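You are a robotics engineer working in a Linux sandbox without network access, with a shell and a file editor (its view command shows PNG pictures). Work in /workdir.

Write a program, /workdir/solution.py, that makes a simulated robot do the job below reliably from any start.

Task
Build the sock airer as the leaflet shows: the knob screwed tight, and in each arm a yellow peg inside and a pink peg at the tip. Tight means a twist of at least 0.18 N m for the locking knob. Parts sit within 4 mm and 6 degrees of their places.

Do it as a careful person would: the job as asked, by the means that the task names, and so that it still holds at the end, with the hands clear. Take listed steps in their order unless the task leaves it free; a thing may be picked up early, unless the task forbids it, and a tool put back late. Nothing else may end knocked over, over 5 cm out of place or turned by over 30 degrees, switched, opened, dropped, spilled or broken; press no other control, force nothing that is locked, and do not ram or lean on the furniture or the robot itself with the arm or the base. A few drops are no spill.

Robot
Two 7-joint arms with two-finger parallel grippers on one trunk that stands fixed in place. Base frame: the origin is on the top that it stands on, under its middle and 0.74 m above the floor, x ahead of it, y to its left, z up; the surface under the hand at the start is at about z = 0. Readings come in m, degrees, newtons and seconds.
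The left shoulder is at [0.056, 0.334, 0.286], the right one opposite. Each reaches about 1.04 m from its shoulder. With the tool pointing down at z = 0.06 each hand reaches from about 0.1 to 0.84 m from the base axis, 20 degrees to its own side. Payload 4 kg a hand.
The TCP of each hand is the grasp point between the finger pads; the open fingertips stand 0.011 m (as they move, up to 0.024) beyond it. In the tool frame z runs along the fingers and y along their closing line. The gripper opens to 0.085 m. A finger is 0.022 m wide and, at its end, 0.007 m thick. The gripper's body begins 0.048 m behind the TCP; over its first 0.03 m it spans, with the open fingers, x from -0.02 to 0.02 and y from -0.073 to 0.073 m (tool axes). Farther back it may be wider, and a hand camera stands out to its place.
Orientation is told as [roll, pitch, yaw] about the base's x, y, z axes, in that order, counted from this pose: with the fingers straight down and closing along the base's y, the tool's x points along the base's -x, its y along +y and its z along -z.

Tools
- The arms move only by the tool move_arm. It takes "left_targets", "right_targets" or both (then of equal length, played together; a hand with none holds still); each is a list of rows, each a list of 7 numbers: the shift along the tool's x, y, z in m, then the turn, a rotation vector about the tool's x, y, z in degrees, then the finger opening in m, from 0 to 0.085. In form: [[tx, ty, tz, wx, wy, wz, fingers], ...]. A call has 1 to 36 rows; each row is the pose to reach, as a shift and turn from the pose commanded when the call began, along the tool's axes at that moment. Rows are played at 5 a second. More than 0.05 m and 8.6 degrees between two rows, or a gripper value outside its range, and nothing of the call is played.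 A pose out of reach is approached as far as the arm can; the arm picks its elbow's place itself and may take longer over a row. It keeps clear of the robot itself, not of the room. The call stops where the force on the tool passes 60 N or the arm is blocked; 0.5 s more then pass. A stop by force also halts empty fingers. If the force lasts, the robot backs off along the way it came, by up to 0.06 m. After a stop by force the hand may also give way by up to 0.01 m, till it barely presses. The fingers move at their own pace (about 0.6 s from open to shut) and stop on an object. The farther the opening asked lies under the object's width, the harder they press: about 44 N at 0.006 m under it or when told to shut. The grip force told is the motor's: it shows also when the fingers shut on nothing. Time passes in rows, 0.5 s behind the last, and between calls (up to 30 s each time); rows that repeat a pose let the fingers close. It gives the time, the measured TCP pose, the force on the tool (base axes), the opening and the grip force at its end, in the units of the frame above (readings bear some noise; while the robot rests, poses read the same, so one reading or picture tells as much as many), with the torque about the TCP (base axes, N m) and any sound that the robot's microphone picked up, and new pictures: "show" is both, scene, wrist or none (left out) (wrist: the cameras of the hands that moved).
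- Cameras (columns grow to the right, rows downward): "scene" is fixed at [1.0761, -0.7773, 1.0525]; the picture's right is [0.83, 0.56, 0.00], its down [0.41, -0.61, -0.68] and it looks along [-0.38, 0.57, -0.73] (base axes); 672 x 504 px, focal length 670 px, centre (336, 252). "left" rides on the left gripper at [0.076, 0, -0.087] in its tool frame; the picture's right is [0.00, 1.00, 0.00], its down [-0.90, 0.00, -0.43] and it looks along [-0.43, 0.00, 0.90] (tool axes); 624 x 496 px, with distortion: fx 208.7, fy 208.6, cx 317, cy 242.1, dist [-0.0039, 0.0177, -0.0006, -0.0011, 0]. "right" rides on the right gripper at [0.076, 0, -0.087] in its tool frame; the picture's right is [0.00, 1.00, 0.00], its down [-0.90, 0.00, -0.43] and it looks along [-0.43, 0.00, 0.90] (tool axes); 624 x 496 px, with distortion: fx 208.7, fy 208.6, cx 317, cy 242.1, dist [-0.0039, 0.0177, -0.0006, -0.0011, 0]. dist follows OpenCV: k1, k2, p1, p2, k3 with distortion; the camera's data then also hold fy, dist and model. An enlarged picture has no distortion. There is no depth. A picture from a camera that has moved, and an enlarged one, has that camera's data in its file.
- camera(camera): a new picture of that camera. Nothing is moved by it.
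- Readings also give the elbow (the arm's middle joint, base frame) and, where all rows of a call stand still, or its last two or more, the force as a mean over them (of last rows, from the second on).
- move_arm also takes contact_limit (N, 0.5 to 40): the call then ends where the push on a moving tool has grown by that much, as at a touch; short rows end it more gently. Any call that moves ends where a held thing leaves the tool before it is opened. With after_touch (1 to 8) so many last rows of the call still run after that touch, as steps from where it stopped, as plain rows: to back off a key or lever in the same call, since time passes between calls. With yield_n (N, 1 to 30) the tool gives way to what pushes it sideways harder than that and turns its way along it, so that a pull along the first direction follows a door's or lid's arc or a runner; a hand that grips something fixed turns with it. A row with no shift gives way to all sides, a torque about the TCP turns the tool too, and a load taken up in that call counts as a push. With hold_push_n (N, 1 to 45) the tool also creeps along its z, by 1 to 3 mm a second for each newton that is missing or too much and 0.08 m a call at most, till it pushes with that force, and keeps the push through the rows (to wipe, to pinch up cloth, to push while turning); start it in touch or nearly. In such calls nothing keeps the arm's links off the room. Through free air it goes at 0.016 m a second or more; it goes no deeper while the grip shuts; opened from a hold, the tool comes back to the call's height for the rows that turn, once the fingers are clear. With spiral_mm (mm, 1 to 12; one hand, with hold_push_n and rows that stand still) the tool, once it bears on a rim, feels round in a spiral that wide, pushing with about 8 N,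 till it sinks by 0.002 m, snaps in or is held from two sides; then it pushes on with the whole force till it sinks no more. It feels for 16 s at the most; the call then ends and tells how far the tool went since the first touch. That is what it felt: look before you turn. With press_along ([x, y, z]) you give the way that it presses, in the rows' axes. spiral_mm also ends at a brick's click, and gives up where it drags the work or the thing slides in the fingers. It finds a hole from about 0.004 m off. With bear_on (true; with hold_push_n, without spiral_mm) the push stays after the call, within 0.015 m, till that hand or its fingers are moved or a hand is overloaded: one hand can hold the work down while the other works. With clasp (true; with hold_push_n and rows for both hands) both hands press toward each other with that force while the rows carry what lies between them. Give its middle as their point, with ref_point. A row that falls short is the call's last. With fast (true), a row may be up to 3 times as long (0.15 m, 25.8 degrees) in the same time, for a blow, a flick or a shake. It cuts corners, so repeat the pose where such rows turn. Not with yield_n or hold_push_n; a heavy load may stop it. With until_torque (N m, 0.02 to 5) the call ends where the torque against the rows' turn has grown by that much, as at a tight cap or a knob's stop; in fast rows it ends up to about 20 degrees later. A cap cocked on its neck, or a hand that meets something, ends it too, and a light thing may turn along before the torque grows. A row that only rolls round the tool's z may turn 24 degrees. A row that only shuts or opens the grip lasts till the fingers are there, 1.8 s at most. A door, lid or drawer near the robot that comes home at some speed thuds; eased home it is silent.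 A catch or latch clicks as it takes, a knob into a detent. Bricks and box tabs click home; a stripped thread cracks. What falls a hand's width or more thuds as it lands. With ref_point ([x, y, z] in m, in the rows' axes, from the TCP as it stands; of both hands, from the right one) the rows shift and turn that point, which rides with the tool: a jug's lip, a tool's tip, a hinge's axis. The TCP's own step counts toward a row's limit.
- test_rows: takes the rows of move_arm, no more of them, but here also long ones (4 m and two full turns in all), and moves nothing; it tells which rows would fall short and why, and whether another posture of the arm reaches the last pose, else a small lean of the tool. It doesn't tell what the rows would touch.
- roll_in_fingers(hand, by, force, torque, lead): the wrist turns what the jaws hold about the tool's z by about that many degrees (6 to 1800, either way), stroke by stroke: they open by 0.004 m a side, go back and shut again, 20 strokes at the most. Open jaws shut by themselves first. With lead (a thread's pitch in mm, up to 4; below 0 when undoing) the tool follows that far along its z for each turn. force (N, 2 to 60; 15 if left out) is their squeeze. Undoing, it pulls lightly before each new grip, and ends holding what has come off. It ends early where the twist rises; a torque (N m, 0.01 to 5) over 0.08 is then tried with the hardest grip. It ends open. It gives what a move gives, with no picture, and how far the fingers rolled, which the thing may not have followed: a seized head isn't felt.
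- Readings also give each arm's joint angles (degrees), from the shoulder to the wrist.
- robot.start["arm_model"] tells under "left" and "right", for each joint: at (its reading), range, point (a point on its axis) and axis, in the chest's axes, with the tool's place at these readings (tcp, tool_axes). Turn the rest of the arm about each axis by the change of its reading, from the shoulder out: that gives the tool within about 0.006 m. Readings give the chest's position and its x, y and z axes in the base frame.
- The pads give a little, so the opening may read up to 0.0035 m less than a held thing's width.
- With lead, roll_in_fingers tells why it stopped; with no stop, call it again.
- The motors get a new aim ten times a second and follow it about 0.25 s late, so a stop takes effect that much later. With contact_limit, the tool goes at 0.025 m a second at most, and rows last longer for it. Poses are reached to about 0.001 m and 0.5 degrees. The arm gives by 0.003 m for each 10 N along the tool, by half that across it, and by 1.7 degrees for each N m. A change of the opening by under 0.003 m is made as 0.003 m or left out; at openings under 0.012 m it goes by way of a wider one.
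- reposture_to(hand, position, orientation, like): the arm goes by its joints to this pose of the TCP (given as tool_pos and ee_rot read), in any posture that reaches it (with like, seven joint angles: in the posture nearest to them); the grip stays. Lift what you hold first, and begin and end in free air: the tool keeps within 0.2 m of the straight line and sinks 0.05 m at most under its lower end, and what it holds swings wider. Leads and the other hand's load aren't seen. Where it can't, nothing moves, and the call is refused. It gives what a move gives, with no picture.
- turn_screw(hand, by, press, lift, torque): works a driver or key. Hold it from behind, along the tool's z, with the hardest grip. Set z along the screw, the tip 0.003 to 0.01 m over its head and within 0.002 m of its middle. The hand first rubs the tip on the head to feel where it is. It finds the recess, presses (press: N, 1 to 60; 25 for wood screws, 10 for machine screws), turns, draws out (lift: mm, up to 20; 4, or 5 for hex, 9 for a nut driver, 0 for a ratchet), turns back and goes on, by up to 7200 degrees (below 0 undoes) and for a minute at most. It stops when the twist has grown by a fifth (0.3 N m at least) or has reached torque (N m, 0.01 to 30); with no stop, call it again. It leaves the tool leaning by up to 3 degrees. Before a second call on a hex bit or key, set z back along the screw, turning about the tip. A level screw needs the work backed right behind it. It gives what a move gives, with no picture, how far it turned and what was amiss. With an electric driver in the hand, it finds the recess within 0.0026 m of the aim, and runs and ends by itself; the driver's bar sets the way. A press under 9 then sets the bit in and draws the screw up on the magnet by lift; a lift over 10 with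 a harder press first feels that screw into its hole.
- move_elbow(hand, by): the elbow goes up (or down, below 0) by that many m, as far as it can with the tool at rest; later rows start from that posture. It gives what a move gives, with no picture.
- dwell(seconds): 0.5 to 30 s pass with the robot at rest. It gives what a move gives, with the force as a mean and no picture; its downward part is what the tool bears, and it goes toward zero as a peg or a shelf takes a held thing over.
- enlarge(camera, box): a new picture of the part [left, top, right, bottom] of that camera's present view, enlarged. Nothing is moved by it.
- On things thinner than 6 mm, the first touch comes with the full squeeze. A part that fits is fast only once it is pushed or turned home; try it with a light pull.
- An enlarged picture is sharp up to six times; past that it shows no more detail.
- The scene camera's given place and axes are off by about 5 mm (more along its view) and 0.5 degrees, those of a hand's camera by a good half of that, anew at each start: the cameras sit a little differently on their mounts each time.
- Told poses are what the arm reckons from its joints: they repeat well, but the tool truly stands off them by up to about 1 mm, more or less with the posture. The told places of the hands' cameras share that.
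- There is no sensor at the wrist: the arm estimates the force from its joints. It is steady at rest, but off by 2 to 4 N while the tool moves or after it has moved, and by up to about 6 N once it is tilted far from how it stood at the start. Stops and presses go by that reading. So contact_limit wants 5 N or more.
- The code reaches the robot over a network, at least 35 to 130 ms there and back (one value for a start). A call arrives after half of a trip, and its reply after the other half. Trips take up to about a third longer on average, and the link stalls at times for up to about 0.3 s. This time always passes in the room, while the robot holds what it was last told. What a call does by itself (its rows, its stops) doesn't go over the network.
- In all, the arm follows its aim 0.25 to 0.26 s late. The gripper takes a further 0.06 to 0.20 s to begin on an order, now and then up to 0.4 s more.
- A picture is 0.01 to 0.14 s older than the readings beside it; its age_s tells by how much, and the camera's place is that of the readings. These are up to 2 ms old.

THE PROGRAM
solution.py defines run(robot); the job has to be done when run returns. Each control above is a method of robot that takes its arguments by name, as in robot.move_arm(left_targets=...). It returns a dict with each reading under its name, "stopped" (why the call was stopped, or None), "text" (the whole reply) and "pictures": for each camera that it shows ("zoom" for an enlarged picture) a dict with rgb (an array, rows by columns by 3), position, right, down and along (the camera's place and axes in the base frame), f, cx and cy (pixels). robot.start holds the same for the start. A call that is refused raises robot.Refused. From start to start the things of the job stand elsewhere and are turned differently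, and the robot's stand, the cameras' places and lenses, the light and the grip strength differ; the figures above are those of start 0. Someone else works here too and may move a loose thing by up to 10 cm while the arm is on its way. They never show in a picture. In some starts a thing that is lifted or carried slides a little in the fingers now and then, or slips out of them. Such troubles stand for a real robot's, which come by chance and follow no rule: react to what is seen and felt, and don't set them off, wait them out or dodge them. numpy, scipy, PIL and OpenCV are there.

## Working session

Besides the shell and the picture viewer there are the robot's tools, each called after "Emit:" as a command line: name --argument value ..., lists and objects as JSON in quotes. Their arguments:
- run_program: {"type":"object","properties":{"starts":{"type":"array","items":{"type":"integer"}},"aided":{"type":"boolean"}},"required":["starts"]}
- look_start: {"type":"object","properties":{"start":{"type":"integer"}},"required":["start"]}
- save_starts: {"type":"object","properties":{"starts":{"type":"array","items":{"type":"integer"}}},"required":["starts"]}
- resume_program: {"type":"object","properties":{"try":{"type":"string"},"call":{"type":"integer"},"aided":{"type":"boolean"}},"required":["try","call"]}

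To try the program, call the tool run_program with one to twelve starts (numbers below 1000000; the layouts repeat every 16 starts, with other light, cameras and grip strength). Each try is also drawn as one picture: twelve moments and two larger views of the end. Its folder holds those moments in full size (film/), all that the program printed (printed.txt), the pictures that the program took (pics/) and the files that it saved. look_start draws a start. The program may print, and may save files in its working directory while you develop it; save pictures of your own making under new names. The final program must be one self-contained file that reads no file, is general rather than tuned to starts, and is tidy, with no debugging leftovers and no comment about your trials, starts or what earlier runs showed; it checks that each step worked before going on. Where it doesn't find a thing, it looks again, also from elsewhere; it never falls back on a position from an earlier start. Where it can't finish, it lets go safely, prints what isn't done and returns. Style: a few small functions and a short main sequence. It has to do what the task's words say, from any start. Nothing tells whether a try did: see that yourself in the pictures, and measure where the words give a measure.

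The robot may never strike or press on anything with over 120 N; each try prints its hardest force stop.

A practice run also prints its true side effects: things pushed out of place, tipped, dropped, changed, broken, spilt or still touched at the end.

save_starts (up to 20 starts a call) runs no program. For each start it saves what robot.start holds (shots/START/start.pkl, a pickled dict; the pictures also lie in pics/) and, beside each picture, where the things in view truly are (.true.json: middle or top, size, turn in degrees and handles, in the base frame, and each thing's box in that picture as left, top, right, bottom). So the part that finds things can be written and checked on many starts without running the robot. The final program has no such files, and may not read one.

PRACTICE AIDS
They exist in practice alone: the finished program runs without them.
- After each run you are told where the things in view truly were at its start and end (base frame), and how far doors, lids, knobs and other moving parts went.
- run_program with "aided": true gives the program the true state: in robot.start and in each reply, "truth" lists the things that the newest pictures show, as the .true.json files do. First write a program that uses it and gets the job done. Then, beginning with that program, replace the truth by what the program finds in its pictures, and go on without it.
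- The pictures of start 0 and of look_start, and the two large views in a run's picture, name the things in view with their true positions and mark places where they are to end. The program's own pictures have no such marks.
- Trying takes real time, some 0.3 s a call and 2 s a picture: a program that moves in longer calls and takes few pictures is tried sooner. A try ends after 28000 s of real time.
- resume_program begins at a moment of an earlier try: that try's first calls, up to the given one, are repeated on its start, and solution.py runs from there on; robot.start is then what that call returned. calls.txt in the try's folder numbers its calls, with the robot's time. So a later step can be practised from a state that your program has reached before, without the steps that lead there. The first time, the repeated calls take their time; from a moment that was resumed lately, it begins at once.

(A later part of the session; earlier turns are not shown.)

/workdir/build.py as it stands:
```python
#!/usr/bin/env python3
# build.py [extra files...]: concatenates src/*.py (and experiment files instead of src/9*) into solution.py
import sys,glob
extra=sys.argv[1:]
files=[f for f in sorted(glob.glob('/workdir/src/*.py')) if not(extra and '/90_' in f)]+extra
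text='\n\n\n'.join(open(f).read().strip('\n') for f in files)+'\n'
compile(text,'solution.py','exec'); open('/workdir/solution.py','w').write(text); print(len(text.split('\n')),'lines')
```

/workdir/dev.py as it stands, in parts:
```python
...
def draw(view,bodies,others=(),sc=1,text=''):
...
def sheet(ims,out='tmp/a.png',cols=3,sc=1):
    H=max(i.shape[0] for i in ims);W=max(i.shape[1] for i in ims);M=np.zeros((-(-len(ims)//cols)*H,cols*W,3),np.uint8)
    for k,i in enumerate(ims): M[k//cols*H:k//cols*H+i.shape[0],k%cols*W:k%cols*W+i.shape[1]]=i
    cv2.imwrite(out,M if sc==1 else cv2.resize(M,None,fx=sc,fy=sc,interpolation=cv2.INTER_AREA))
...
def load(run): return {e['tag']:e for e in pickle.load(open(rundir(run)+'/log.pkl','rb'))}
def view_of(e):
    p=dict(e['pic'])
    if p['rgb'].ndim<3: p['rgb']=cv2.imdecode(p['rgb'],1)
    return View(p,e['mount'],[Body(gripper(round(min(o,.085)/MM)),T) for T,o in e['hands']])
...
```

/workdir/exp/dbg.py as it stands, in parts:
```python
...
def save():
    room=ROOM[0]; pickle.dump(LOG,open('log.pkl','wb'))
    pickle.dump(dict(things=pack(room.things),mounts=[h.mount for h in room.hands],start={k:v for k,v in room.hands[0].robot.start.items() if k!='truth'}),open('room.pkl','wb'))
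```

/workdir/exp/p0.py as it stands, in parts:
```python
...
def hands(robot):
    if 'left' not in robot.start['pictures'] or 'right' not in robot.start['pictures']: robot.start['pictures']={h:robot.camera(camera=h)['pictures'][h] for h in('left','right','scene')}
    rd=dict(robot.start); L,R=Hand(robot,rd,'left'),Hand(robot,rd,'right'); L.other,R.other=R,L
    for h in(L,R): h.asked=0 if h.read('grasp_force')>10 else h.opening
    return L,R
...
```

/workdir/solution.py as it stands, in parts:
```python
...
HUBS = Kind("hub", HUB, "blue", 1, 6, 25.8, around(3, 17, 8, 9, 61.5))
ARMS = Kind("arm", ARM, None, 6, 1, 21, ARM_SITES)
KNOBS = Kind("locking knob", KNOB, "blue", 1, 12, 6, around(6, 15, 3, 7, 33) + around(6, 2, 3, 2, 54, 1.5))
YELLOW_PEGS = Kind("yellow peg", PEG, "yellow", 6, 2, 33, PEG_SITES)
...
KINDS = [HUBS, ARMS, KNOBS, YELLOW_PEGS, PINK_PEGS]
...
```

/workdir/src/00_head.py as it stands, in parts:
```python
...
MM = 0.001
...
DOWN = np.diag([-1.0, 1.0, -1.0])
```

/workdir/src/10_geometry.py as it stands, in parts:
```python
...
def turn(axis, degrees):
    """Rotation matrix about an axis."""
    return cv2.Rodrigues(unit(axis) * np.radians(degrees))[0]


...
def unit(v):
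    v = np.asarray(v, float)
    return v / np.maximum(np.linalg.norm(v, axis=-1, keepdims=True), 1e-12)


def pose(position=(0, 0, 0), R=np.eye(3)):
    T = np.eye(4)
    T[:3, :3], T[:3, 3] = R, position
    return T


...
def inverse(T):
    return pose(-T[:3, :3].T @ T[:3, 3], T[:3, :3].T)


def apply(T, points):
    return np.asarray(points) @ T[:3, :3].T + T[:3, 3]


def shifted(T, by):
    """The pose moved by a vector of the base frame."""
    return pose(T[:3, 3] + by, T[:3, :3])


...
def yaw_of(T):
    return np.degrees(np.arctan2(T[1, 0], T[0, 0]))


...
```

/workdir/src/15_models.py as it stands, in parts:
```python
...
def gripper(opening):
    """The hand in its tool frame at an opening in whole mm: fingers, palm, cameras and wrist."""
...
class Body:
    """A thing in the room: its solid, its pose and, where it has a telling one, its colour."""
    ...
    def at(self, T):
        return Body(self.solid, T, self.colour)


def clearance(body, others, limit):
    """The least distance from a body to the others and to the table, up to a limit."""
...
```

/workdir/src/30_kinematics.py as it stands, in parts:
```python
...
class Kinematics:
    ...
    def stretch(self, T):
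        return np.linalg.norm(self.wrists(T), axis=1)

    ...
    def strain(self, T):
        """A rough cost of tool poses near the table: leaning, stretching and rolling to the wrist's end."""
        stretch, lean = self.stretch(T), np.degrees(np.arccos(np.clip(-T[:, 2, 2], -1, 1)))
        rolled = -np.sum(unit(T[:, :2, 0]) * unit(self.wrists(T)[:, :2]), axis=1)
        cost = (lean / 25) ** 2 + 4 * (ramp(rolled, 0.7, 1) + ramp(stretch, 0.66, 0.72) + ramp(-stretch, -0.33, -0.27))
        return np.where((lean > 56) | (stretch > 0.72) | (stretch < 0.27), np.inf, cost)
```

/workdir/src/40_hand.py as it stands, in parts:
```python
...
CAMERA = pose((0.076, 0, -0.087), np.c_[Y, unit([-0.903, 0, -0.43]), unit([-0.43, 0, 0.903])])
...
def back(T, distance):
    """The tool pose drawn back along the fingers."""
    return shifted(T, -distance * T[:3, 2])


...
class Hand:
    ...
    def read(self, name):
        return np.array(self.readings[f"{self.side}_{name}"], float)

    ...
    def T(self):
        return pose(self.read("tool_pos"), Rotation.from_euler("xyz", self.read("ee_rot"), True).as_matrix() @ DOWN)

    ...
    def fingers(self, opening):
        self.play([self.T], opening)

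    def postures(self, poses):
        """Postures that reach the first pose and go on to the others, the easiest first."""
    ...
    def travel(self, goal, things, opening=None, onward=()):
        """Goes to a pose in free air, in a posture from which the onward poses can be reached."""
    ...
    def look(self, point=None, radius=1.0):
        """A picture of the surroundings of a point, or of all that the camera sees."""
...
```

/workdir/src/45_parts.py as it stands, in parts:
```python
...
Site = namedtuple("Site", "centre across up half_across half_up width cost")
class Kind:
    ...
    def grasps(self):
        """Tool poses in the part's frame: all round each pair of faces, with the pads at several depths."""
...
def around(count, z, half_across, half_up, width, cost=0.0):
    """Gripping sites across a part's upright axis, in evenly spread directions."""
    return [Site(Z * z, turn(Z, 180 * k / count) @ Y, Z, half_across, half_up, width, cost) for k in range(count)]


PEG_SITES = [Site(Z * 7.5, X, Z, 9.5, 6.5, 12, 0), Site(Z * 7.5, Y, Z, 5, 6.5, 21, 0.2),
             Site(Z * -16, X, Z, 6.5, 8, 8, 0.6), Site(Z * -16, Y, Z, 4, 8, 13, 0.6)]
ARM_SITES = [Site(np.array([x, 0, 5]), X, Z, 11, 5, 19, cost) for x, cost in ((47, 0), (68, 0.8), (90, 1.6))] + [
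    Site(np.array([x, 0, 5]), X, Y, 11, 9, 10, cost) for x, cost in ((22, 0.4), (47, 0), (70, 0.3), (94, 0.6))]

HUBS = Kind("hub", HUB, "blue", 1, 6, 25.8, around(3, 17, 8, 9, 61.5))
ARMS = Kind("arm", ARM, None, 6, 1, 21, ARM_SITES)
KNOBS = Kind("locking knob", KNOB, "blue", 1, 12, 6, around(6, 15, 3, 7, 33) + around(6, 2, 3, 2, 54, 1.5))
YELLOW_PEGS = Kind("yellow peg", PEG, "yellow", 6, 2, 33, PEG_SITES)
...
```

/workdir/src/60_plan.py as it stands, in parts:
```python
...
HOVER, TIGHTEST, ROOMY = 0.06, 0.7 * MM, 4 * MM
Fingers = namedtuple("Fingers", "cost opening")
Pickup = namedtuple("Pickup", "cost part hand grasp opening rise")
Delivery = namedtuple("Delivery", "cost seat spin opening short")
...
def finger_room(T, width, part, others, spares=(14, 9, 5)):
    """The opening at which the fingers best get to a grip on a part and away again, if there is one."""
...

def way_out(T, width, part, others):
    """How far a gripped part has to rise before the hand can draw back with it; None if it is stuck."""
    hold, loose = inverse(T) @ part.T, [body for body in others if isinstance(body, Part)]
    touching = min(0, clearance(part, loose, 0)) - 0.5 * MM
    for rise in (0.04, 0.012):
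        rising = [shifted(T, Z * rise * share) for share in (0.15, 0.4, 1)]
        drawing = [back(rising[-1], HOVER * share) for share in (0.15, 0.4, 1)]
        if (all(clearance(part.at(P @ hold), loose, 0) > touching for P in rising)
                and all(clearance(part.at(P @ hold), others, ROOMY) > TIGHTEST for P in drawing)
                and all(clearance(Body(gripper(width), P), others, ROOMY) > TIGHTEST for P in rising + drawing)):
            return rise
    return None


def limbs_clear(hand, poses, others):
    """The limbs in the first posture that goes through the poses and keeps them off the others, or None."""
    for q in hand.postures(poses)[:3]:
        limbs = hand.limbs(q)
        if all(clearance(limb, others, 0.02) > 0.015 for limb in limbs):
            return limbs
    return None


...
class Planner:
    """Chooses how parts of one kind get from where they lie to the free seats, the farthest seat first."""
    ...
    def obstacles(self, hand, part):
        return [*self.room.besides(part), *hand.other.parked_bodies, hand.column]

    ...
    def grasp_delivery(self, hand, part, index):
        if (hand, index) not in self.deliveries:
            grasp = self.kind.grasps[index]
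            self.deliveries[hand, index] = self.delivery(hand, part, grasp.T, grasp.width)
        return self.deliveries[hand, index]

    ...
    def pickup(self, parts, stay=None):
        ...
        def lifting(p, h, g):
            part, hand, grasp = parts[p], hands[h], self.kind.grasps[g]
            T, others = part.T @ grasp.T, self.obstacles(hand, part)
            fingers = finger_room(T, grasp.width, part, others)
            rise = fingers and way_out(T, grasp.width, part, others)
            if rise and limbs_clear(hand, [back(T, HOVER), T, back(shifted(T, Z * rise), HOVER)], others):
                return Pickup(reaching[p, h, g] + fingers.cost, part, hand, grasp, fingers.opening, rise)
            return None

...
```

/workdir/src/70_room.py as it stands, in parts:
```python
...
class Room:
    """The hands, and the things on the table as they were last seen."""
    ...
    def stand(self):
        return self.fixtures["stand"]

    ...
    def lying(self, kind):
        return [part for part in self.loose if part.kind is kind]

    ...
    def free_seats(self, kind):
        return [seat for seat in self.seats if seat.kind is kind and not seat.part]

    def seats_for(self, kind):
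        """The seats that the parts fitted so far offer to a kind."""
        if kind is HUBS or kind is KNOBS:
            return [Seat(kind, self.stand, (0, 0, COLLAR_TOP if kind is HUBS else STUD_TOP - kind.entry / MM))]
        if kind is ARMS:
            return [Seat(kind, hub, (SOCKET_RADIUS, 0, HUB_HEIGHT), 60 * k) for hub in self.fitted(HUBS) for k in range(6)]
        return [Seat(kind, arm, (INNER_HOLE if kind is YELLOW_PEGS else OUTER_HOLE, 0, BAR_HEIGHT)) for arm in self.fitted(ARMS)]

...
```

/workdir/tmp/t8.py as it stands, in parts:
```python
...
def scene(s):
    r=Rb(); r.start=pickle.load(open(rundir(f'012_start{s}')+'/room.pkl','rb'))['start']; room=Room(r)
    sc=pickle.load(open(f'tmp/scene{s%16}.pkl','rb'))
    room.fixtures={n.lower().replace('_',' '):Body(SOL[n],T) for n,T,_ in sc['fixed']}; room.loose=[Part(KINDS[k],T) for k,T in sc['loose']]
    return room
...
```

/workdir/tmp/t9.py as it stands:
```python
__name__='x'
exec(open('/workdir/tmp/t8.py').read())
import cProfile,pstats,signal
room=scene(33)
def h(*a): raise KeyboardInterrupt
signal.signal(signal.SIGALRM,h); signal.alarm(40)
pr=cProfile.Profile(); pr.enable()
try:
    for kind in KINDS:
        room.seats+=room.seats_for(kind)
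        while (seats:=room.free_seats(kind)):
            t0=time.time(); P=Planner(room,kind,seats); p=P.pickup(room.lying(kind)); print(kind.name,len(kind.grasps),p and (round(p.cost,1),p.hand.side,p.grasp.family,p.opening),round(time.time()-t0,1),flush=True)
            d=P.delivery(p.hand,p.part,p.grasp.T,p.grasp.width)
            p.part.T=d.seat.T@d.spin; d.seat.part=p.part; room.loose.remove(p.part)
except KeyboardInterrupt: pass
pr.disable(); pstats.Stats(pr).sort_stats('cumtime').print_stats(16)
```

```bash
cd /workdir && cat dev.py && cat > tmp/t10.py <<'EOF'
__name__='x'
exec(open('/workdir/tmp/t8.py').read())
room=scene(33)
kind=HUBS
room.seats+=room.seats_for(kind)
P=Planner(room,kind,room.free_seats(kind))
part=room.lying(kind)[0]; print(part.T)
hand=room.hands[0]
grips,costs=kind.grasp_table
c=costs+hand.kinematics.strain(part.T@grips)
for g in np.argsort(c)[:8]:
    grasp=kind.grasps[g]; T=part.T@grasp.T; others=P.obstacles(hand,part); t=time.time()
    print(g,round(c[g],2),grasp.family,'shut',[(round(clearance(Body(gripper(grasp.width),T),[o],ROOMY)*1e3,1)) for o in others if clearance(Body(gripper(grasp.width),T),[o],ROOMY)<ROOMY],'own',clearance(Body(gripper(grasp.width+2),T),[part],ROOMY),
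      finger_room(T,grasp.width,part,others),way_out(T,grasp.width,part,others),limbs_clear(hand,[back(T,HOVER),T],others) is not None,P.grasp_delivery(hand,part,g),round(time.time()-t,2))
EOF
timeout 100 python3 tmp/t10.py
```

```text
# development helpers: load the sources, draw overlays
import glob,pickle,json,time,sys
for f in sorted(glob.glob('/workdir/src/*.py')): exec(compile(open(f).read(),f,'exec'))
np.set_printoptions(precision=2,suppress=True,linewidth=170)
def draw(view,bodies,others=(),sc=1,text=''):
    im=cv2.resize(view.image[:,:,::-1].clip(0,255).astype(np.uint8),None,fx=sc,fy=sc,interpolation=cv2.INTER_CUBIC)
    for b in bodies:
        i,o=visible_edges(b,view,[x for x in others if x is not b]);e=b.solid.edges
        p=view.project(apply(b.T,e.points[i]-e.along[i]*.3));q=view.project(apply(b.T,e.points[i]+e.along[i]*.3))
        col={'pink':(255,0,0),'yellow':(0,0,0),'blue':(0,255,255)}.get(b.colour,(0,0,255))
        for a,c in zip(p,q): cv2.line(im,tuple(((a+.5)*sc*16-8).astype(int)),tuple(((c+.5)*sc*16-8).astype(int)),col,1,cv2.LINE_AA,4)
    cv2.putText(im,text,(4,14),0,0.5,(0,0,255),1)
    return im
def sheet(ims,out='tmp/a.png',cols=3,sc=1):
    H=max(i.shape[0] for i in ims);W=max(i.shape[1] for i in ims);M=np.zeros((-(-len(ims)//cols)*H,cols*W,3),np.uint8)
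    for k,i in enumerate(ims): M[k//cols*H:k//cols*H+i.shape[0],k%cols*W:k%cols*W+i.shape[1]]=i
    cv2.imwrite(out,M if sc==1 else cv2.resize(M,None,fx=sc,fy=sc,interpolation=cv2.INTER_AREA))
def show6(x): return np.round(x*[1e3,1e3,1e3,57.3,57.3,57.3],2)
SOL=dict(STAND=STAND,HUB=HUB,ARM=ARM,KNOB=KNOB,PEG=PEG,PEG_TRAY=PEG_TRAY,ARM_TRAY=ARM_TRAY,LEAFLET=LEAFLET,COLUMN=COLUMN,UPPER_ARM=UPPER_ARM,FOREARM=FOREARM)
def rundir(run): return glob.glob(f'/workdir/runs/{run}*')[0]
def load(run): return {e['tag']:e for e in pickle.load(open(rundir(run)+'/log.pkl','rb'))}
def view_of(e):
    p=dict(e['pic'])
    if p['rgb'].ndim<3: p['rgb']=cv2.imdecode(p['rgb'],1)
    return View(p,e['mount'],[Body(gripper(round(min(o,.085)/MM)),T) for T,o in e['hands']])
def unpack(L): return [Body(SOL[n],T,c) for n,T,c in L]
def bodies_of(e): return unpack(e.get('bodies',[]))
[[ 0.85 -0.53  0.    0.4 ]
 [ 0.53  0.85 -0.    0.17]
 [-0.    0.    1.    0.  ]
 [ 0.    0.    0.    1.  ]]
20 0.09 (0, 0, -1) shut [np.float64(3.4)] own 0.0012499999999999456 Fingers(cost=np.float64(1.4192295152182925), opening=76) 0.04 False None 0.58
1700 0.09 (2, 0, 1) shut [] own 0.0012499879216716497 Fingers(cost=np.float64(1.8808454954813394), opening=76) 0.04 False None 0.16
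1716 0.09 (2, 0, -1) shut [] own 0.0012499879216716497 Fingers(cost=np.float64(1.8808454954813394), opening=76) 0.04 False None 0.18
868 0.09 (1, 0, -1) shut [np.float64(0.1)] own 0.0012499879216715942 None 0.04 False None 0.14
1717 0.13 (2, 0, -1) shut [] own 0.0012499879216716497 Fingers(cost=np.float64(1.8849211097885934), opening=76) 0.04 False None 0.15
21 0.13 (0, 0, -1) shut [np.float64(2.3)] own 0.0012500000000000011 Fingers(cost=np.float64(3.3300292348632192), opening=71) 0.04 False None 0.15
869 0.13 (1, 0, -1) shut [np.float64(-2.1)] own 0.001249987921671622 None 0.04 False None 0.15
1701 0.13 (2, 0, 1) shut [] own 0.0012499879216716497 Fingers(cost=np.float64(1.8849211097885934), opening=76) 0.04 False None 0.16
```

```bash
cd /workdir && python3 - <<'EOF'
p='src/60_plan.py'; s=open(p).read()
s=s.replace('''    for q in hand.postures(poses)[:3]:
        limbs = hand.limbs(q)
        if all(clearance(limb, others, 0.02) > 0.015 for limb in limbs):''','''    others = [body for body in others if body is not hand.column]
    for q in hand.postures(poses)[:3]:
        limbs = hand.limbs(q)
        if all(clearance(limb, others, 0.02) > 0.015 for limb in limbs):''')
open(p,'w').write(s)
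EOF
timeout 100 python3 tmp/t9.py | cut -c1-170
```

```text
hub 2546 (np.float64(0.9), 'right', (1, 0, 1), 76) 1.9
arm 5920 (np.float64(0.8), 'right', (0, 0, 1), 33) 0.4
arm 5920 (np.float64(0.8), 'right', (0, 0, 1), 33) 0.1
arm 5920 (np.float64(0.8), 'right', (0, 0, 1), 33) 0.1
arm 5920 (np.float64(0.8), 'right', (0, 0, 1), 33) 0.1
arm 5920 (np.float64(1.0), 'left', (0, 345, -1), 33) 0.1
arm 5920 (np.float64(1.6), 'right', (0, 0, -1), 33) 0.2
locking knob 9756 (np.float64(0.2), 'left', (1, 0, 1), 47) 0.6
yellow peg 3392 (np.float64(1.1), 'right', (1, 0, 1), 35) 2.2
yellow peg 3392 (np.float64(1.3), 'left', (0, 0, -1), 26) 1.6
yellow peg 3392 (np.float64(1.3), 'left', (0, 0, -1), 26) 1.3
yellow peg 3392 (np.float64(1.3), 'left', (0, 0, 1), 26) 0.8
yellow peg 3392 (np.float64(1.3), 'left', (0, 0, -1), 26) 0.4
yellow peg 3392 (np.float64(7.8), 'left', (2, 120, -1), 22) 1.6Traceback (most recent call last):
  File "/workdir/tmp/t9.py", line 14, in <module>
    p.part.T=d.seat.T@d.spin; d.seat.part=p.part; room.loose.remove(p.part)
             ^^^^^^
AttributeError: 'NoneType' object has no attribute 'seat'
```

```bash
cd /workdir && export OMP_NUM_THREADS=1 OPENBLAS_NUM_THREADS=1; (timeout 500 python3 tmp/t8.py 32 33 34 36 39 40 > tmp/o1.txt 2>&1 &); timeout 500 python3 tmp/t8.py 41 42 43 44 45 46 > tmp/o2.txt 2>&1; sleep 20; cat tmp/o1.txt tmp/o2.txt
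```

```text
32 Hl0 Ar1/15,15 Ar1 Ar0 Ar1 Ar1 Ar>l8/5,15 Ll0 Yl2/15,15(4s) Yl2(3s) Yl1 Yl1 Yl1 Yl2/15,15 Pl3/4,15(6s) Pl2(4s) Pl2 Pl2 Pl2/14,15 Pl2/13,15 37s
33 Hr1 Ar0 Ar0 Ar0 Ar0 Ar1/13,0 Al1/15,15 Ll0 Yr1 Yl2 Yl1 Yl1 Yl1 Yl>r8/8,0 Pr1 Pl2 Pl1 Pl1 Pl1 Pl2/15,15 12s
34 Hr1 Ar0 Ar0 Ar1 Ar1 Ar1 Ar1 Lr1/15,15 Yr1 Yr2/15,15 Yl3 Yl2 Yl3/15,15 Yl3 Pr3/15,15 Pr2/15,15 Pl2 Pl2 Pl3/15,15 Pl3 22s
36 Hl0 Ar1 Ar0 Ar0 Ar0 Ar0 Ar1/15,15 Ll1 Yr1 Yl1 Yl1 Yl0 Yl0 Yl>r9 Pr2/15,15(3s) Pr2/15,15(8s) Pl2 Pl1 Pl2 Pl2 25s
39 Hr1 Ar0 Ar0 Ar0 Ar1/15,15 Ar1/15,15 Ar>l5 Lr1 Yr0 Yr0 Yr0 Yr0 Yr2 Yr3/16,15 Pr0 Pr0 Pr0 Pr1 Pr3/15,15 Pr3/15,15 7s
40 Hr1 Ar0 Ar0 Ar1 Ar0 NONE[arm [ 718.11 -164.     10.74] tilt 5 2s] NONE[arm [ 620.92 -122.86   12.36] tilt 34 1s] Lr0 Yr0 Yr0 Yr0 Yr0 Yr2 Yr4/11,15 Pr0 Pr0 Pr0 Pr1 Pr3/15,15 Pr4/15,15 13s
41 Hr1 Ar0 Ar0 Ar1 Ar1/15,15 Ar1 Ar2/15,15 Lr0 Yr0 Yr0 Yr0 Yr1 Yr1 Yr5/30,30 Pr0 Pr1 Pr0 Pr2 Pr2/15,15 Pr4/16,15 8s
42 Hl0 Ar1 Ar0 Ar0 Ar0 Ar0 NONE[arm [ 518.76 -298.71   19.37] tilt 179 0s] Ll1 Yl2(4s) Yl2 Yl2 Yl2 Yl2 Yl2/15,15 Pr1 Pl3(3s) Pl2 Pl2 Pl2/15,15 Pl2/15,15 23s
43 Hl0 Ar1 Ar0 Ar0 Ar1/11,0 Ar1 Ar0 Ll1 Yl2/15,15(7s) Yl2(4s) Yl1 Yl1 Yl2 Yl>r13/35,0(4s) Pr2/15,15(4s) Pr2/15,15(6s) Pl2(4s) Pl1 Pl1 Pl2 40s
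44 Hl0 Ar1 Ar0 Ar0 Ar0 Ar0 Al>r10/30,0 Ll1 Yr1/6,0 Yr2/15,15(4s) Yl2 Yl1 Yl1 NONE[yellow peg [615.64 261.36  24.04] tilt 166 1s] Pl3(4s) Pl3 Pl3 Pr3/15,15 Pr2/15,15 Pl4/15,15 23s
45 Hl7/45,45 Ar1 Ar0 Ar0 Ar0 Ar3/18,15 Ar>l7 Lr1 Yr0 Yr0 Yr0 Yr0 Yr2 Yr2/15,15 Pr0 Pr0 Pr0 Pr1 Pr2/15,15 Pr3/15,15 9s
46 Hl7/45,45 Ar1 Ar0 Ar0 Ar0 Ar1/13,15 Ar3/13,15 NONE[locking knob [141.75 204.3   19.16] tilt 0 13s] Yr0 Yr0 Yr0 Yr1 Yr2 Yr>l9/10,0 Pl1 Pr1 Pr1 Pr1 Pr2/15,15 Pr2/15,15 24s
```

```bash
cd /workdir && cat sl.py tmp/t2.py | head -80; python3 - <<'EOF'
__name__='x'
exec(open('/workdir/tmp/t8.py').read())
for s,kind in((40,ARMS),(42,ARMS),(44,YELLOW_PEGS),(46,KNOBS),(46,HUBS),(45,HUBS)):
    room=scene(s); print(s,kind.name,'stand',room.stand.T[:3,3]*1e3)
    tray=room.fixtures['arm tray' if kind is ARMS else 'peg tray']; print(' tray',tray.T[:3,3]*1e3,yaw_of(tray.T))
    for p in room.lying(kind):
        L=inverse(tray.T)@p.T
        print('  ',L[:3,3]*1e3,'x',L[:3,0],'z',L[:3,2])
EOF
```

```text
# sl.py run cols scale tags...   -> tmp/a.png ; a tag may be run:tag; +tag draws all known things; -tag draws none
exec(open('/workdir/dev.py').read())
import fnmatch,functools
ld=functools.cache(load); ims=[]
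for p in sys.argv[4:]:
    run,p=p.split(':') if ':' in p else (sys.argv[1],p); Lg=ld(run); mode=p[0] if p[0] in '+-' else ''
    for t in Lg:
        e=Lg[t]
        if fnmatch.fnmatch(t,p.lstrip('+-')) or fnmatch.fnmatch(e.get('why',''),p.lstrip('+-')):
            b=unpack(e['things']) if mode=='+' else [] if mode=='-' else bodies_of(e)
            fixed=[x for x in unpack(e.get('things',[])) if x.solid in(PEG_TRAY,) and mode=='' and all(y.solid is not x.solid for y in b)]
            ims.append(draw(view_of(e),b,b+fixed,1,run[-2:]+' '+t+' '+e.get('why','')+' '+' '.join(f'{f[1]:.2f}' for f in e.get('fits',[]))))
sheet(ims,'/workdir/tmp/a.png',int(sys.argv[2]),float(sys.argv[3]))
# offline replay of the survey
exec(open('/workdir/dev.py').read())
def truth(s):
    for f in glob.glob(f'/workdir/shots/{s%16 if s%16!=9 else 25}/**/*scene*.true.json',recursive=True):
        d=json.load(open(f)); return d if isinstance(d,list) else d['things']
    return []
ims=[];out={}
for s in map(int,sys.argv[1:]):
    L=load(f'012_start{s}'); E=list(L.values()); t0=time.time()
    fixed=[b for b in unpack(pickle.load(open(rundir(f'012_start{s}')+'/room.pkl','rb'))['things']) if b.solid in(STAND,PEG_TRAY,ARM_TRAY,LEAFLET)]
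    wides=[i for i,e in enumerate(E) if e['why'].startswith('explore') and e['point'] is None]; loose=[]; rep=[]; tr=truth(s)
    for w,kinds in zip(wides,([ARMS],[HUBS,KNOBS,YELLOW_PEGS,PINK_PEGS])):
        wide=view_of(E[w]); zs=list(itertools.takewhile(lambda e:e['why'].startswith('examine'),E[w+2:]))
        for tray in fixed:
            if tray.solid in(PEG_TRAY,ARM_TRAY) and np.linalg.norm(tray.middle-E[w+1]['point'])<.15:
                f=refit(tray,view_of(E[w+1]),[b for b in fixed if b is not tray],standing(5,2),8); rep.append(f'T{f.score:.2f}/{gap(f.T,tray.T)[0]*1e3:.0f}'); tray.T=f.T
        for kind in kinds:
            for rough in sightings(kind,wide,[b for b in fixed if b.solid is LEAFLET]+[b for b in loose if b.kind is kind],E[w+1]['point']):
                if sum(b.kind is kind for b in loose)>=kind.count: break
                e=min(zs,key=lambda e:np.linalg.norm(e['point']-rough[:3,3])); v=view_of(e if np.linalg.norm(e['point']-rough[:3,3])<0.02 else E[w+1])
                f=identify(kind,v,rough,fixed+loose); p=Part(kind,f.T); ok=f.score>(0.42 if kind.solid is PEG else 0.6) and f.seen>35 and clearance(p,loose,0)>-0.004
                err=min([np.linalg.norm(p.middle-t['centre']) for t in tr]+[1])*1e3
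                if ok: loose.append(p)
                rep.append(f"{kind.name[0]}{'' if ok else '!'}{f.score:.2f}/{err if err<20 else -1:.0f}")
                if ok and (kind is ARMS and f.score<0.8): ims.append(draw(v,[p],fixed+loose,1,f'{s} {f.score:.2f} err {err:.0f} tilt {tilt_of(p.T):.0f}'))
    print(s,[k.count-sum(b.kind is k for b in loose) for k in KINDS],' '.join(rep),f'{time.time()-t0:.0f}s',flush=True)
    pickle.dump(dict(fixed=[([k for k in SOL if SOL[k] is b.solid][0],b.T,None) for b in fixed],loose=[(KINDS.index(b.kind),b.T) for b in loose]),open(f'tmp/scene{s%16}.pkl','wb'))
pickle.dump(ims,open(f'tmp/ims{sys.argv[1]}.pkl','wb'))
40 arm stand [441.43  -4.64  -0.87]
 tray [ 656.46 -221.13    1.71] 44.621432411566545
   [ 20.65 -82.75  26.15] x [-0.02  1.    0.07] z [-0.   -0.07  1.  ]
   [-24.76 -53.49  29.23] x [0. 1. 0.] z [ 0.09 -0.    1.  ]
   [-69.81 -53.44  28.55] x [0.   1.   0.01] z [ 0.01 -0.01  1.  ]
   [34.33 -4.28 19.12] x [ 1.    0.03 -0.09] z [ 0.09 -0.01  1.  ]
   [-115.54  -53.46   28.74] x [0.   1.   0.01] z [ 0.01 -0.01  1.  ]
   [ 91.66 108.12  20.46] x [-0.94 -0.32 -0.11] z [ 0.1  -0.55  0.83]
42 arm stand [505.28 -82.29  -2.11]
 tray [ 524.18 -366.67   -1.6 ] 9.726247361799587
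   [-69.01 -53.62  29.12] x [0.   1.   0.01] z [-0.   -0.01  1.  ]
   [ 68.8  -53.75  29.3 ] x [-0.    1.    0.01] z [ 0.   -0.01  1.  ]
   [-114.86  -53.64   29.27] x [0.   1.   0.01] z [ 0.   -0.01  1.  ]
   [114.88 -53.69  29.19] x [-0.    1.    0.01] z [ 0.   -0.01  1.  ]
   [56.43 67.57 14.67] x [-1.    0.01  0.01] z [-0.01  0.   -1.  ]
   [-22.89 -53.55  29.09] x [0.   1.   0.01] z [-0.02 -0.01  1.  ]
44 yellow peg stand [ 504.78 -126.65   -1.  ]
 tray [529.96 194.59  -1.46] 0.5390198103986902
   [-5.2  21.89 37.99] x [-0.01  1.    0.  ] z [ 0. -0.  1.]
   [ 39.79 -22.12  38.  ] x [-0.01  1.   -0.  ] z [-0.  0.  1.]
   [84.78 21.89 37.99] x [0.01 1.   0.  ] z [-0. -0.  1.]
   [88.52 66.26 16.63] x [-0.    1.    0.03] z [ 0.24  0.03 -0.97]
   [ -6.98 -99.91  37.49] x [-0.51  0.85  0.1 ] z [ 0.04 -0.09  1.  ]
   [ 84.72 -66.22  37.99] x [ 0.  1. -0.] z [-0.  0.  1.]
46 locking knob stand [478.3   36.4   -0.19]
 tray [237.41 229.55   1.39] 45.23631790232832
   [-85.36  50.15   4.72] x [ 0.7  -0.72 -0.  ] z [0.01 0.   1.  ]
46 hub stand [478.3   36.4   -0.19]
 tray [237.41 229.55   1.39] 45.23631790232832
   [ 63.35 176.97   0.29] x [-0.2   0.98  0.  ] z [0. 0. 1.]
45 hub stand [409.53 -17.25  -1.64]
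 tray [237.47 229.    -0.63] 45.23110249831597
   [ 50.61 178.51   1.41] x [-0.44  0.9  -0.  ] z [0. 0. 1.]
```

```bash
cd /workdir && cat > tmp/t11.py <<'EOF'
__name__='x'
exec(open('/workdir/tmp/t8.py').read())
ims=[]
for s,kind,idx in((40,ARMS,[0,3,5]),(42,ARMS,[4]),(44,YELLOW_PEGS,[3,4]),(46,KNOBS,[0])):
    room=scene(s); E=list(load(f'012_start{s}').values())
    for i in idx:
        p=room.lying(kind)[i]
        e=min([e for e in E if e['why'].startswith('examine')],key=lambda e:np.linalg.norm(e['point']-p.middle))
        ims.append(draw(view_of(e),[p],room.things,1,f'{s} {i}'))
    if s in(40,44):
        e=[e for e in E if e['why'].startswith('explore') and e['point'] is not None][0 if kind is ARMS else 1]
        ims.append(draw(view_of(e),[],room.things,1,f'{s}'))
sheet(ims,'tmp/a.png',3,0.8)
EOF
python3 tmp/t11.py
```

```text
(no output)
```

View /workdir/tmp/a.png

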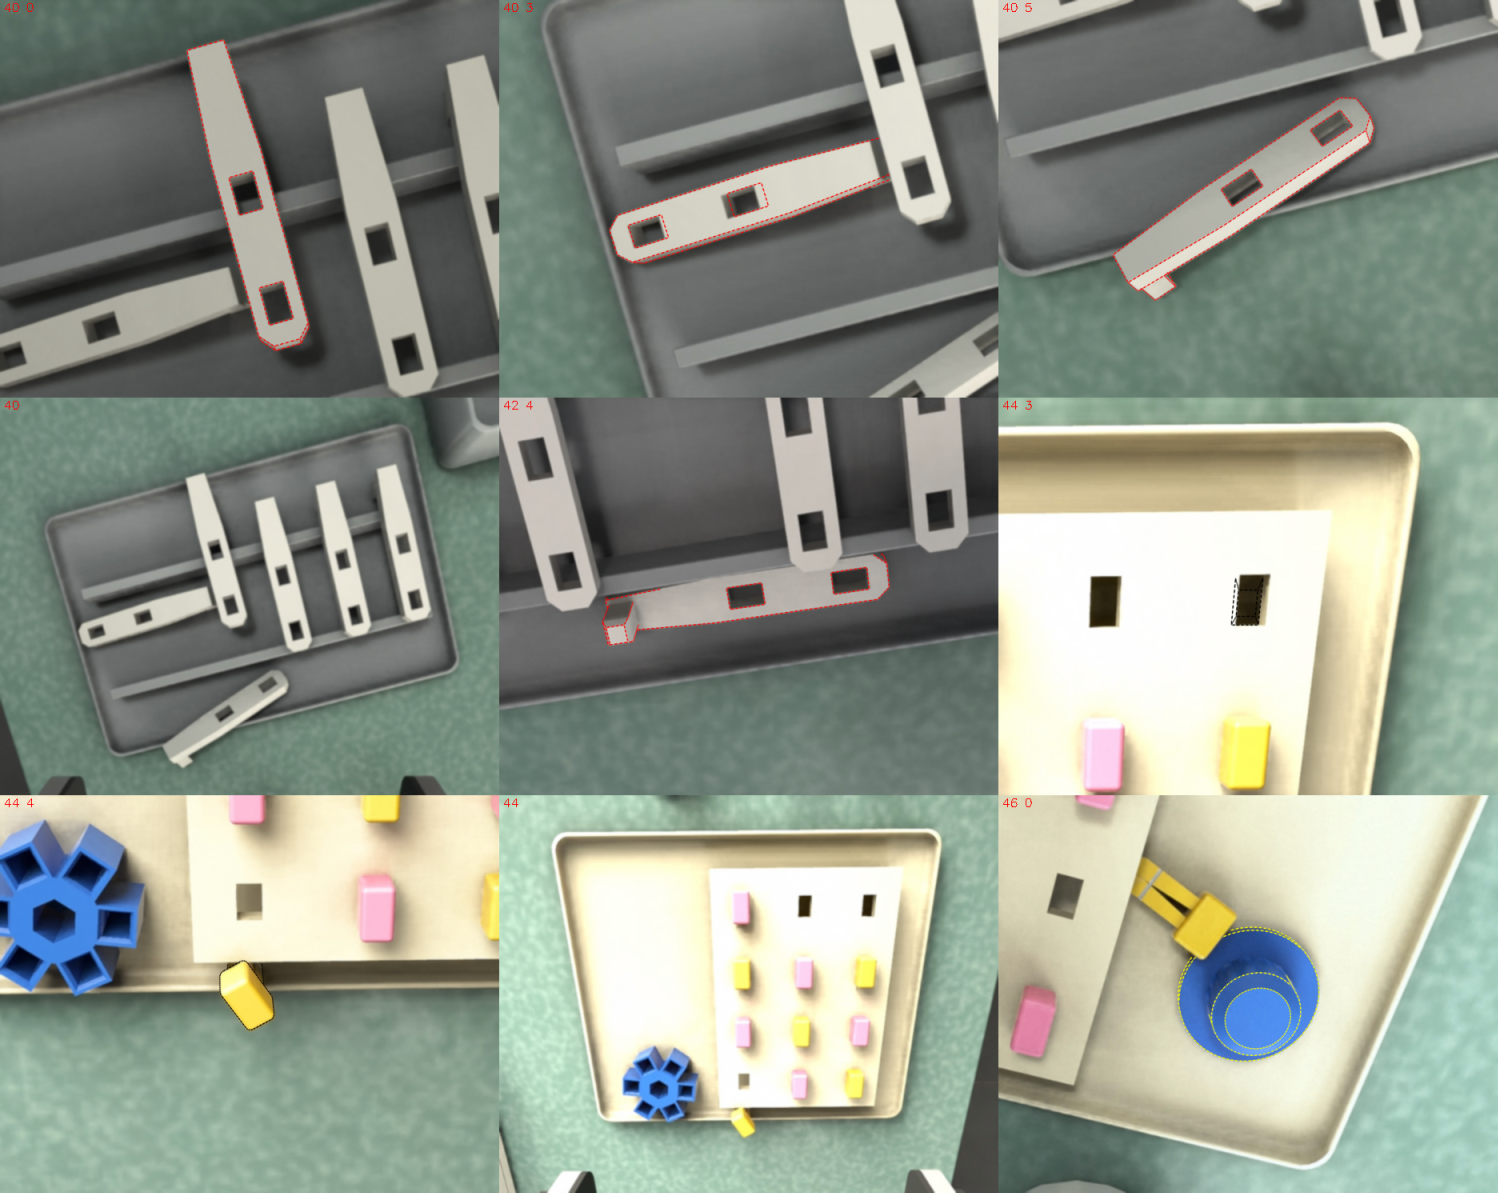

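```bash
cd /workdir && python3 - <<'EOF'
p='src/45_parts.py'; s=open(p).read()
old=s[s.index('PEG_SITES = ['):s.index('HUBS = Kind')]
new='''PEG_SITES = [Site(Z * 7.5, X, Z, 9.5, 6.5, 12, 0), Site(Z * 7.5, Y, Z, 5, 6.5, 21, 0.2),
             Site(Z * -16, X, Z, 6.5, 8, 8, 0.6), Site(Z * -16, Y, Z, 4, 8, 13, 0.6), Site(Z * -9, X, Y, 3.5, 2.7, 48, 4)]
ARM_SITES = [*(Site(X * x + Z * 5, X, Z, 11, 5, width, cost)
               for x, width, cost in ((8, 16, 1.5), (47, 19, 0), (68, 19, 0.8), (90, 19, 1.6))),
             *(Site(X * x + Z * 5, X, Y, 11, 9, 10, cost) for x, cost in ((22, 0.4), (47, 0), (70, 0.3), (94, 0.6))),
             *around(2, -11, 5, 7, 10, 1.5)]

'''
s=s.replace(old,new); open(p,'w').write(s)
p='src/60_plan.py'; s=open(p).read()
old=s[s.index('def way_out'):s.index('def limbs_clear')]
new='''def way_out(T, width, part, others):
    """The poses by which a gripped part comes free: aside if something lies on it, up, and back. None if it is stuck."""
    hold, loose = inverse(T) @ part.T, [body for body in others if isinstance(body, Part)]
    touching = min(0, clearance(part, loose, 0)) - 0.5 * MM
    for aside in (T, *(shifted(T, turn(Z, way) @ (0.016, 0, 0.0015)) for way in range(0, 360, 45) if touching < -0.5 * MM)):
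        if aside is not T and clearance(part.at(aside @ hold), others, ROOMY) < 0.5 * MM:
            continue
        for rise in (0.04, 0.012):
            rising = [shifted(aside, Z * rise * share) for share in (0.15, 0.4, 1)]
            drawing = [back(rising[-1], HOVER * share) for share in (0.15, 0.4, 1)]
            if (all(clearance(part.at(P @ hold), loose, 0) > touching for P in rising)
                    and all(clearance(part.at(P @ hold), others, ROOMY) > TIGHTEST for P in drawing)
                    and all(clearance(Body(gripper(width), P), others, ROOMY) > TIGHTEST for P in [aside, *rising, *drawing])):
                return [aside, rising[-1], drawing[-1]]
    return None


'''
s=s.replace(old,new)
s=s.replace('''            rise = fingers and way_out(T, grasp.width, part, others)
            if rise and limbs_clear(hand, [back(T, HOVER), T, back(shifted(T, Z * rise), HOVER)], others):
                return Pickup(reaching[p, h, g] + fingers.cost, part, hand, grasp, fingers.opening, rise)''','''            away = fingers and way_out(T, grasp.width, part, others)
            if away and limbs_clear(hand, [back(T, HOVER), T, away[-1]], others):
                return Pickup(reaching[p, h, g] + fingers.cost, part, hand, grasp, fingers.opening, away)''')
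s=s.replace('"cost part hand grasp opening rise"','"cost part hand grasp opening away"')
s=s.replace('''    touching = min(0, clearance(part, loose, 0)) - 0.5 * MM
    for aside in (T, *(shifted(T, turn(Z, way) @ (0.016, 0, 0.0015)) for way in range(0, 360, 45) if touching < -0.5 * MM)):''','''    touching = clearance(part, loose, ROOMY)
    for aside in (T, *(shifted(T, turn(Z, way) @ (0.016, 0, 0.0015)) for way in range(0, 360, 45) if touching < ROOMY)):''')
s=s.replace('clearance(part.at(P @ hold), loose, 0) > touching for P in rising','clearance(part.at(P @ hold), loose, 0) > min(0, touching) - 0.5 * MM for P in rising')
open(p,'w').write(s)
EOF
export OMP_NUM_THREADS=1 OPENBLAS_NUM_THREADS=1; (timeout 500 python3 tmp/t8.py 40 42  > tmp/o1.txt 2>&1 &); timeout 500 python3 tmp/t8.py 46 45 > tmp/o2.txt 2>&1; sleep 10; cat tmp/o1.txt tmp/o2.txt
```

```text
40 Hr1 Ar0 Ar0 Ar1 Ar0 NONE[arm [ 718.11 -164.     10.74] tilt 5 2s] NONE[arm [ 620.92 -122.86   12.36] tilt 34 1s] Lr0 Yr0 Yr0 Yr0 Yr0 Yr2 Yr4/11,15 Pr0 Pr0 Pr0 Pr1 Pr3/15,15 Pr4/15,15 13s
46 Hl7/45,45 Ar1 Ar0 Ar0 Ar0 Ar1/13,15 Ar3/13,15 Lr0 Yr0 Yr0 Yr0 Yr1 Yr2 Yr>l9/10,0 Pl1 Pr1 Pr1 Pr1 Pr2/15,15 Pr2/15,15 9s
45 Hl7/45,45 Ar1 Ar0 Ar0 Ar0 Ar3/18,15 Ar>l7 Lr1 Yr0 Yr0 Yr0 Yr0 Yr2 Yr2/15,15 Pr0 Pr0 Pr0 Pr1 Pr2/15,15 Pr3/15,15 11s
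```

```bash
cd /workdir && cat tmp/o1.txt; cat > tmp/t10.py <<'EOF'
__name__='x'
exec(open('/workdir/tmp/t8.py').read())
from collections import Counter
room=scene(int(sys.argv[1])); kind=KINDS[int(sys.argv[2])]; idx=int(sys.argv[3])
for k in KINDS[:KINDS.index(kind)]:
    room.seats+=room.seats_for(k)
    for seat,p in zip(room.free_seats(k),room.lying(k)): p.T=seat.T; seat.part=p; room.loose.remove(p)
room.seats+=room.seats_for(kind)
part=room.lying(kind)[idx]
for seat,p in zip(room.free_seats(kind),[p for p in room.lying(kind) if p is not part]): p.T=seat.T; seat.part=p; room.loose.remove(p)
P=Planner(room,kind,room.free_seats(kind))
grips,costs=kind.grasp_table
for hand in room.hands:
  c=costs+hand.kinematics.strain(part.T@grips); C=Counter(); t=time.time()
  print(hand.side,np.isfinite(c).sum(),'stretch',hand.kinematics.stretch(part.T@grips).min())
  for g in np.argsort(c)[:np.isfinite(c).sum()]:
    grasp=kind.grasps[g]; T=part.T@grasp.T; others=P.obstacles(hand,part)
    f=finger_room(T,grasp.width,part,others); w=f and way_out(T,grasp.width,part,others); l=w and limbs_clear(hand,[back(T,HOVER),T,w[-1]],others)
    d=l and P.grasp_delivery(hand,part,g)
    C[grasp.family[0],'fingers' if not f else 'way' if not w else 'limbs' if not l else 'deliver' if not d else 'ok']+=1
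  print(sorted(C.items()),round(time.time()-t,1))
EOF
timeout 250 python3 tmp/t10.py 40 1 3 &  timeout 250 python3 tmp/t10.py 40 1 5; wait
```

```text
40 Hr1 Ar0 Ar0 Ar1 Ar0 NONE[arm [ 718.11 -164.     10.74] tilt 5 2s] NONE[arm [ 620.92 -122.86   12.36] tilt 34 1s] Lr0 Yr0 Yr0 Yr0 Yr0 Yr2 Yr4/11,15 Pr0 Pr0 Pr0 Pr1 Pr3/15,15 Pr4/15,15 13s
42 Hl0 Ar1 Ar0 Ar0 Ar0 Ar0 Ar>l7 Ll0 Yl2(4s) Yl2 Yl2 Yl2 Yl2 Yl2/15,15 Pr1 Pl3(3s) Pl2 Pl2 Pl2/15,15 Pl2/15,15 22s
left 72 stretch 0.5312369425583422
[((8, 'fingers'), 72)] 0.4
right 986 stretch 0.398663977398339
[((0, 'fingers'), 170), ((1, 'fingers'), 170), ((2, 'fingers'), 148), ((3, 'fingers'), 138), ((8, 'fingers'), 180), ((9, 'fingers'), 180)] 1.1
left 252 stretch 0.43406186214064585
[((4, 'fingers'), 36), ((5, 'fingers'), 36), ((6, 'fingers'), 36), ((7, 'fingers'), 36), ((8, 'fingers'), 108)] 0.8
right 736 stretch 0.2985217731142644
[((0, 'fingers'), 66), ((0, 'limbs'), 2), ((1, 'fingers'), 72), ((2, 'fingers'), 100), ((3, 'fingers'), 100), ((4, 'fingers'), 36), ((5, 'fingers'), 36), ((6, 'fingers'), 36), ((7, 'fingers'), 36), ((8, 'fingers'), 180), ((9, 'fingers'), 72)] 0.9
```

```bash
cd /workdir && ls runs; cat > exp/g1.py <<'EOF'
def run(robot):
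    room=Room(robot); left,right=room.hands
    try:
        right.travel(pose((0.5,-0.05,0.25),turn(Z,90)@DOWN),[],24)
        point=apply(right.T,(0,0,-0.02))
        R=turn(Z,-90)@DOWN@turn(Y,-60)
        G=pose(point-R@(0.22*unit([-0.2,0,1])+CAMERA[:3,3]),R)
        left.travel(G,[],85)
        for o in (24,60):
            right.fingers(o)
            v=left.look(point,0.05); v.entry['G']=(right.T,right.opening)
    finally: save()
EOF
python3 - <<'EOF'
exec(open('/workdir/dev.py').read())
for p in (-60,60):
    R=turn(Z,-90)@DOWN@turn(Y,p); print(p,R[:,2],R@unit([-0.2,0,1]))
EOF
```

```text
002_start12
003_start12
004_start12
005_start12
006_start12
007_start12
008_start12
009_start12
010_start16
010_start17
010_start18
010_start20
010_start23
010_start24
010_start25
010_start27
010_start29
010_start30
011_start33
011_start36
011_start40
012_start32
012_start33
012_start34
012_start36
012_start39
012_start40
012_start41
012_start42
012_start43
012_start44
012_start45
012_start46
-60 [ 0.   -0.87 -0.5 ] [ 0.   -0.95 -0.32]
60 [-0.    0.87 -0.5 ] [-0.    0.75 -0.66]
```

```bash
cd /workdir && cat exp/g1.py && python3 build.py exp/dbg.py exp/g1.py
```

```text
def run(robot):
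    room=Room(robot); left,right=room.hands
    try:
        right.travel(pose((0.5,-0.05,0.25),turn(Z,90)@DOWN),[],24)
        point=apply(right.T,(0,0,-0.02))
        R=turn(Z,-90)@DOWN@turn(Y,-60)
        G=pose(point-R@(0.22*unit([-0.2,0,1])+CAMERA[:3,3]),R)
        left.travel(G,[],85)
        for o in (24,60):
            right.fingers(o)
            v=left.look(point,0.05); v.entry['G']=(right.T,right.opening)
    finally: save()
1487 lines
```

Emit:
run_program --starts '[12]'

```text
start 12: the program ran to its end; ended at 24 s after 8 calls; force stops 0; side effects: none; picture: runs/013_start12/film.png
truly, at the start (base frame, m): airer stand middle [0.505, -0.126, 0.077], turned 137.0 degrees; airer hub middle [0.452, 0.119, 0.017], turned -126.0 degrees; airer arm middle [0.636, -0.363, 0.023], turned 99.0 degrees; yellow sock peg middle [0.615, 0.129, 0.029], turned 90.0 degrees; pink sock peg middle [0.615, 0.173, 0.029], turned 90.0 degrees; airer arm middle [0.591, -0.37, 0.023], turned 99.0 degrees; yellow sock peg middle [0.615, 0.217, 0.029], turned 90.0 degrees; pink sock peg middle [0.607, 0.372, 0.024], turned -70.0 degrees; airer arm middle [0.546, -0.377, 0.023], turned 99.0 degrees; yellow sock peg middle [0.57, 0.173, 0.029], turned 90.0 degrees; pink sock peg middle [0.57, 0.129, 0.029], turned 90.0 degrees; airer arm middle [0.502, -0.254, 0.01], turned 4.0 degrees; yellow sock peg middle [0.556, 0.369, 0.024], turned -77.0 degrees; pink sock peg middle [0.57, 0.217, 0.029], turned 90.0 degrees; airer arm middle [0.455, -0.392, 0.023], turned 99.0 degrees; yellow sock peg middle [0.523, 0.096, 0.028], turned 121.0 degrees
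truly, at the end (base frame, m): airer stand middle [0.505, -0.126, 0.077], turned 137.0 degrees; airer hub middle [0.452, 0.119, 0.017], turned -126.0 degrees; airer arm middle [0.636, -0.363, 0.023], turned 99.0 degrees; yellow sock peg middle [0.615, 0.129, 0.029], turned 90.0 degrees; pink sock peg middle [0.615, 0.173, 0.029], turned 90.0 degrees; airer arm middle [0.591, -0.37, 0.023], turned 99.0 degrees; yellow sock peg middle [0.615, 0.217, 0.029], turned 90.0 degrees; pink sock peg middle [0.607, 0.372, 0.024], turned -70.0 degrees; airer arm middle [0.546, -0.377, 0.023], turned 99.0 degrees; yellow sock peg middle [0.57, 0.173, 0.029], turned 90.0 degrees; pink sock peg middle [0.57, 0.129, 0.029], turned 90.0 degrees; airer arm middle [0.502, -0.254, 0.01], turned 4.0 degrees; yellow sock peg middle [0.556, 0.369, 0.024], turned -77.0 degrees; pink sock peg middle [0.57, 0.217, 0.029], turned 90.0 degrees; airer arm middle [0.455, -0.392, 0.023], turned 99.0 degrees; yellow sock peg middle [0.523, 0.096, 0.028], turned 121.0 degrees
```

```bash
cd /workdir && python3 - <<'EOF'
exec(open('/workdir/dev.py').read())
ims=[]
for e in load('013').values():
    v=view_of(e); v.hands=[]
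    ims+=[draw(v,[],(),1),draw(v,[Body(gripper(e['G'][1]),e['G'][0])],(),1)]
sheet(ims,'tmp/a.png',2,1)
EOF
```

```text
(no output)
```

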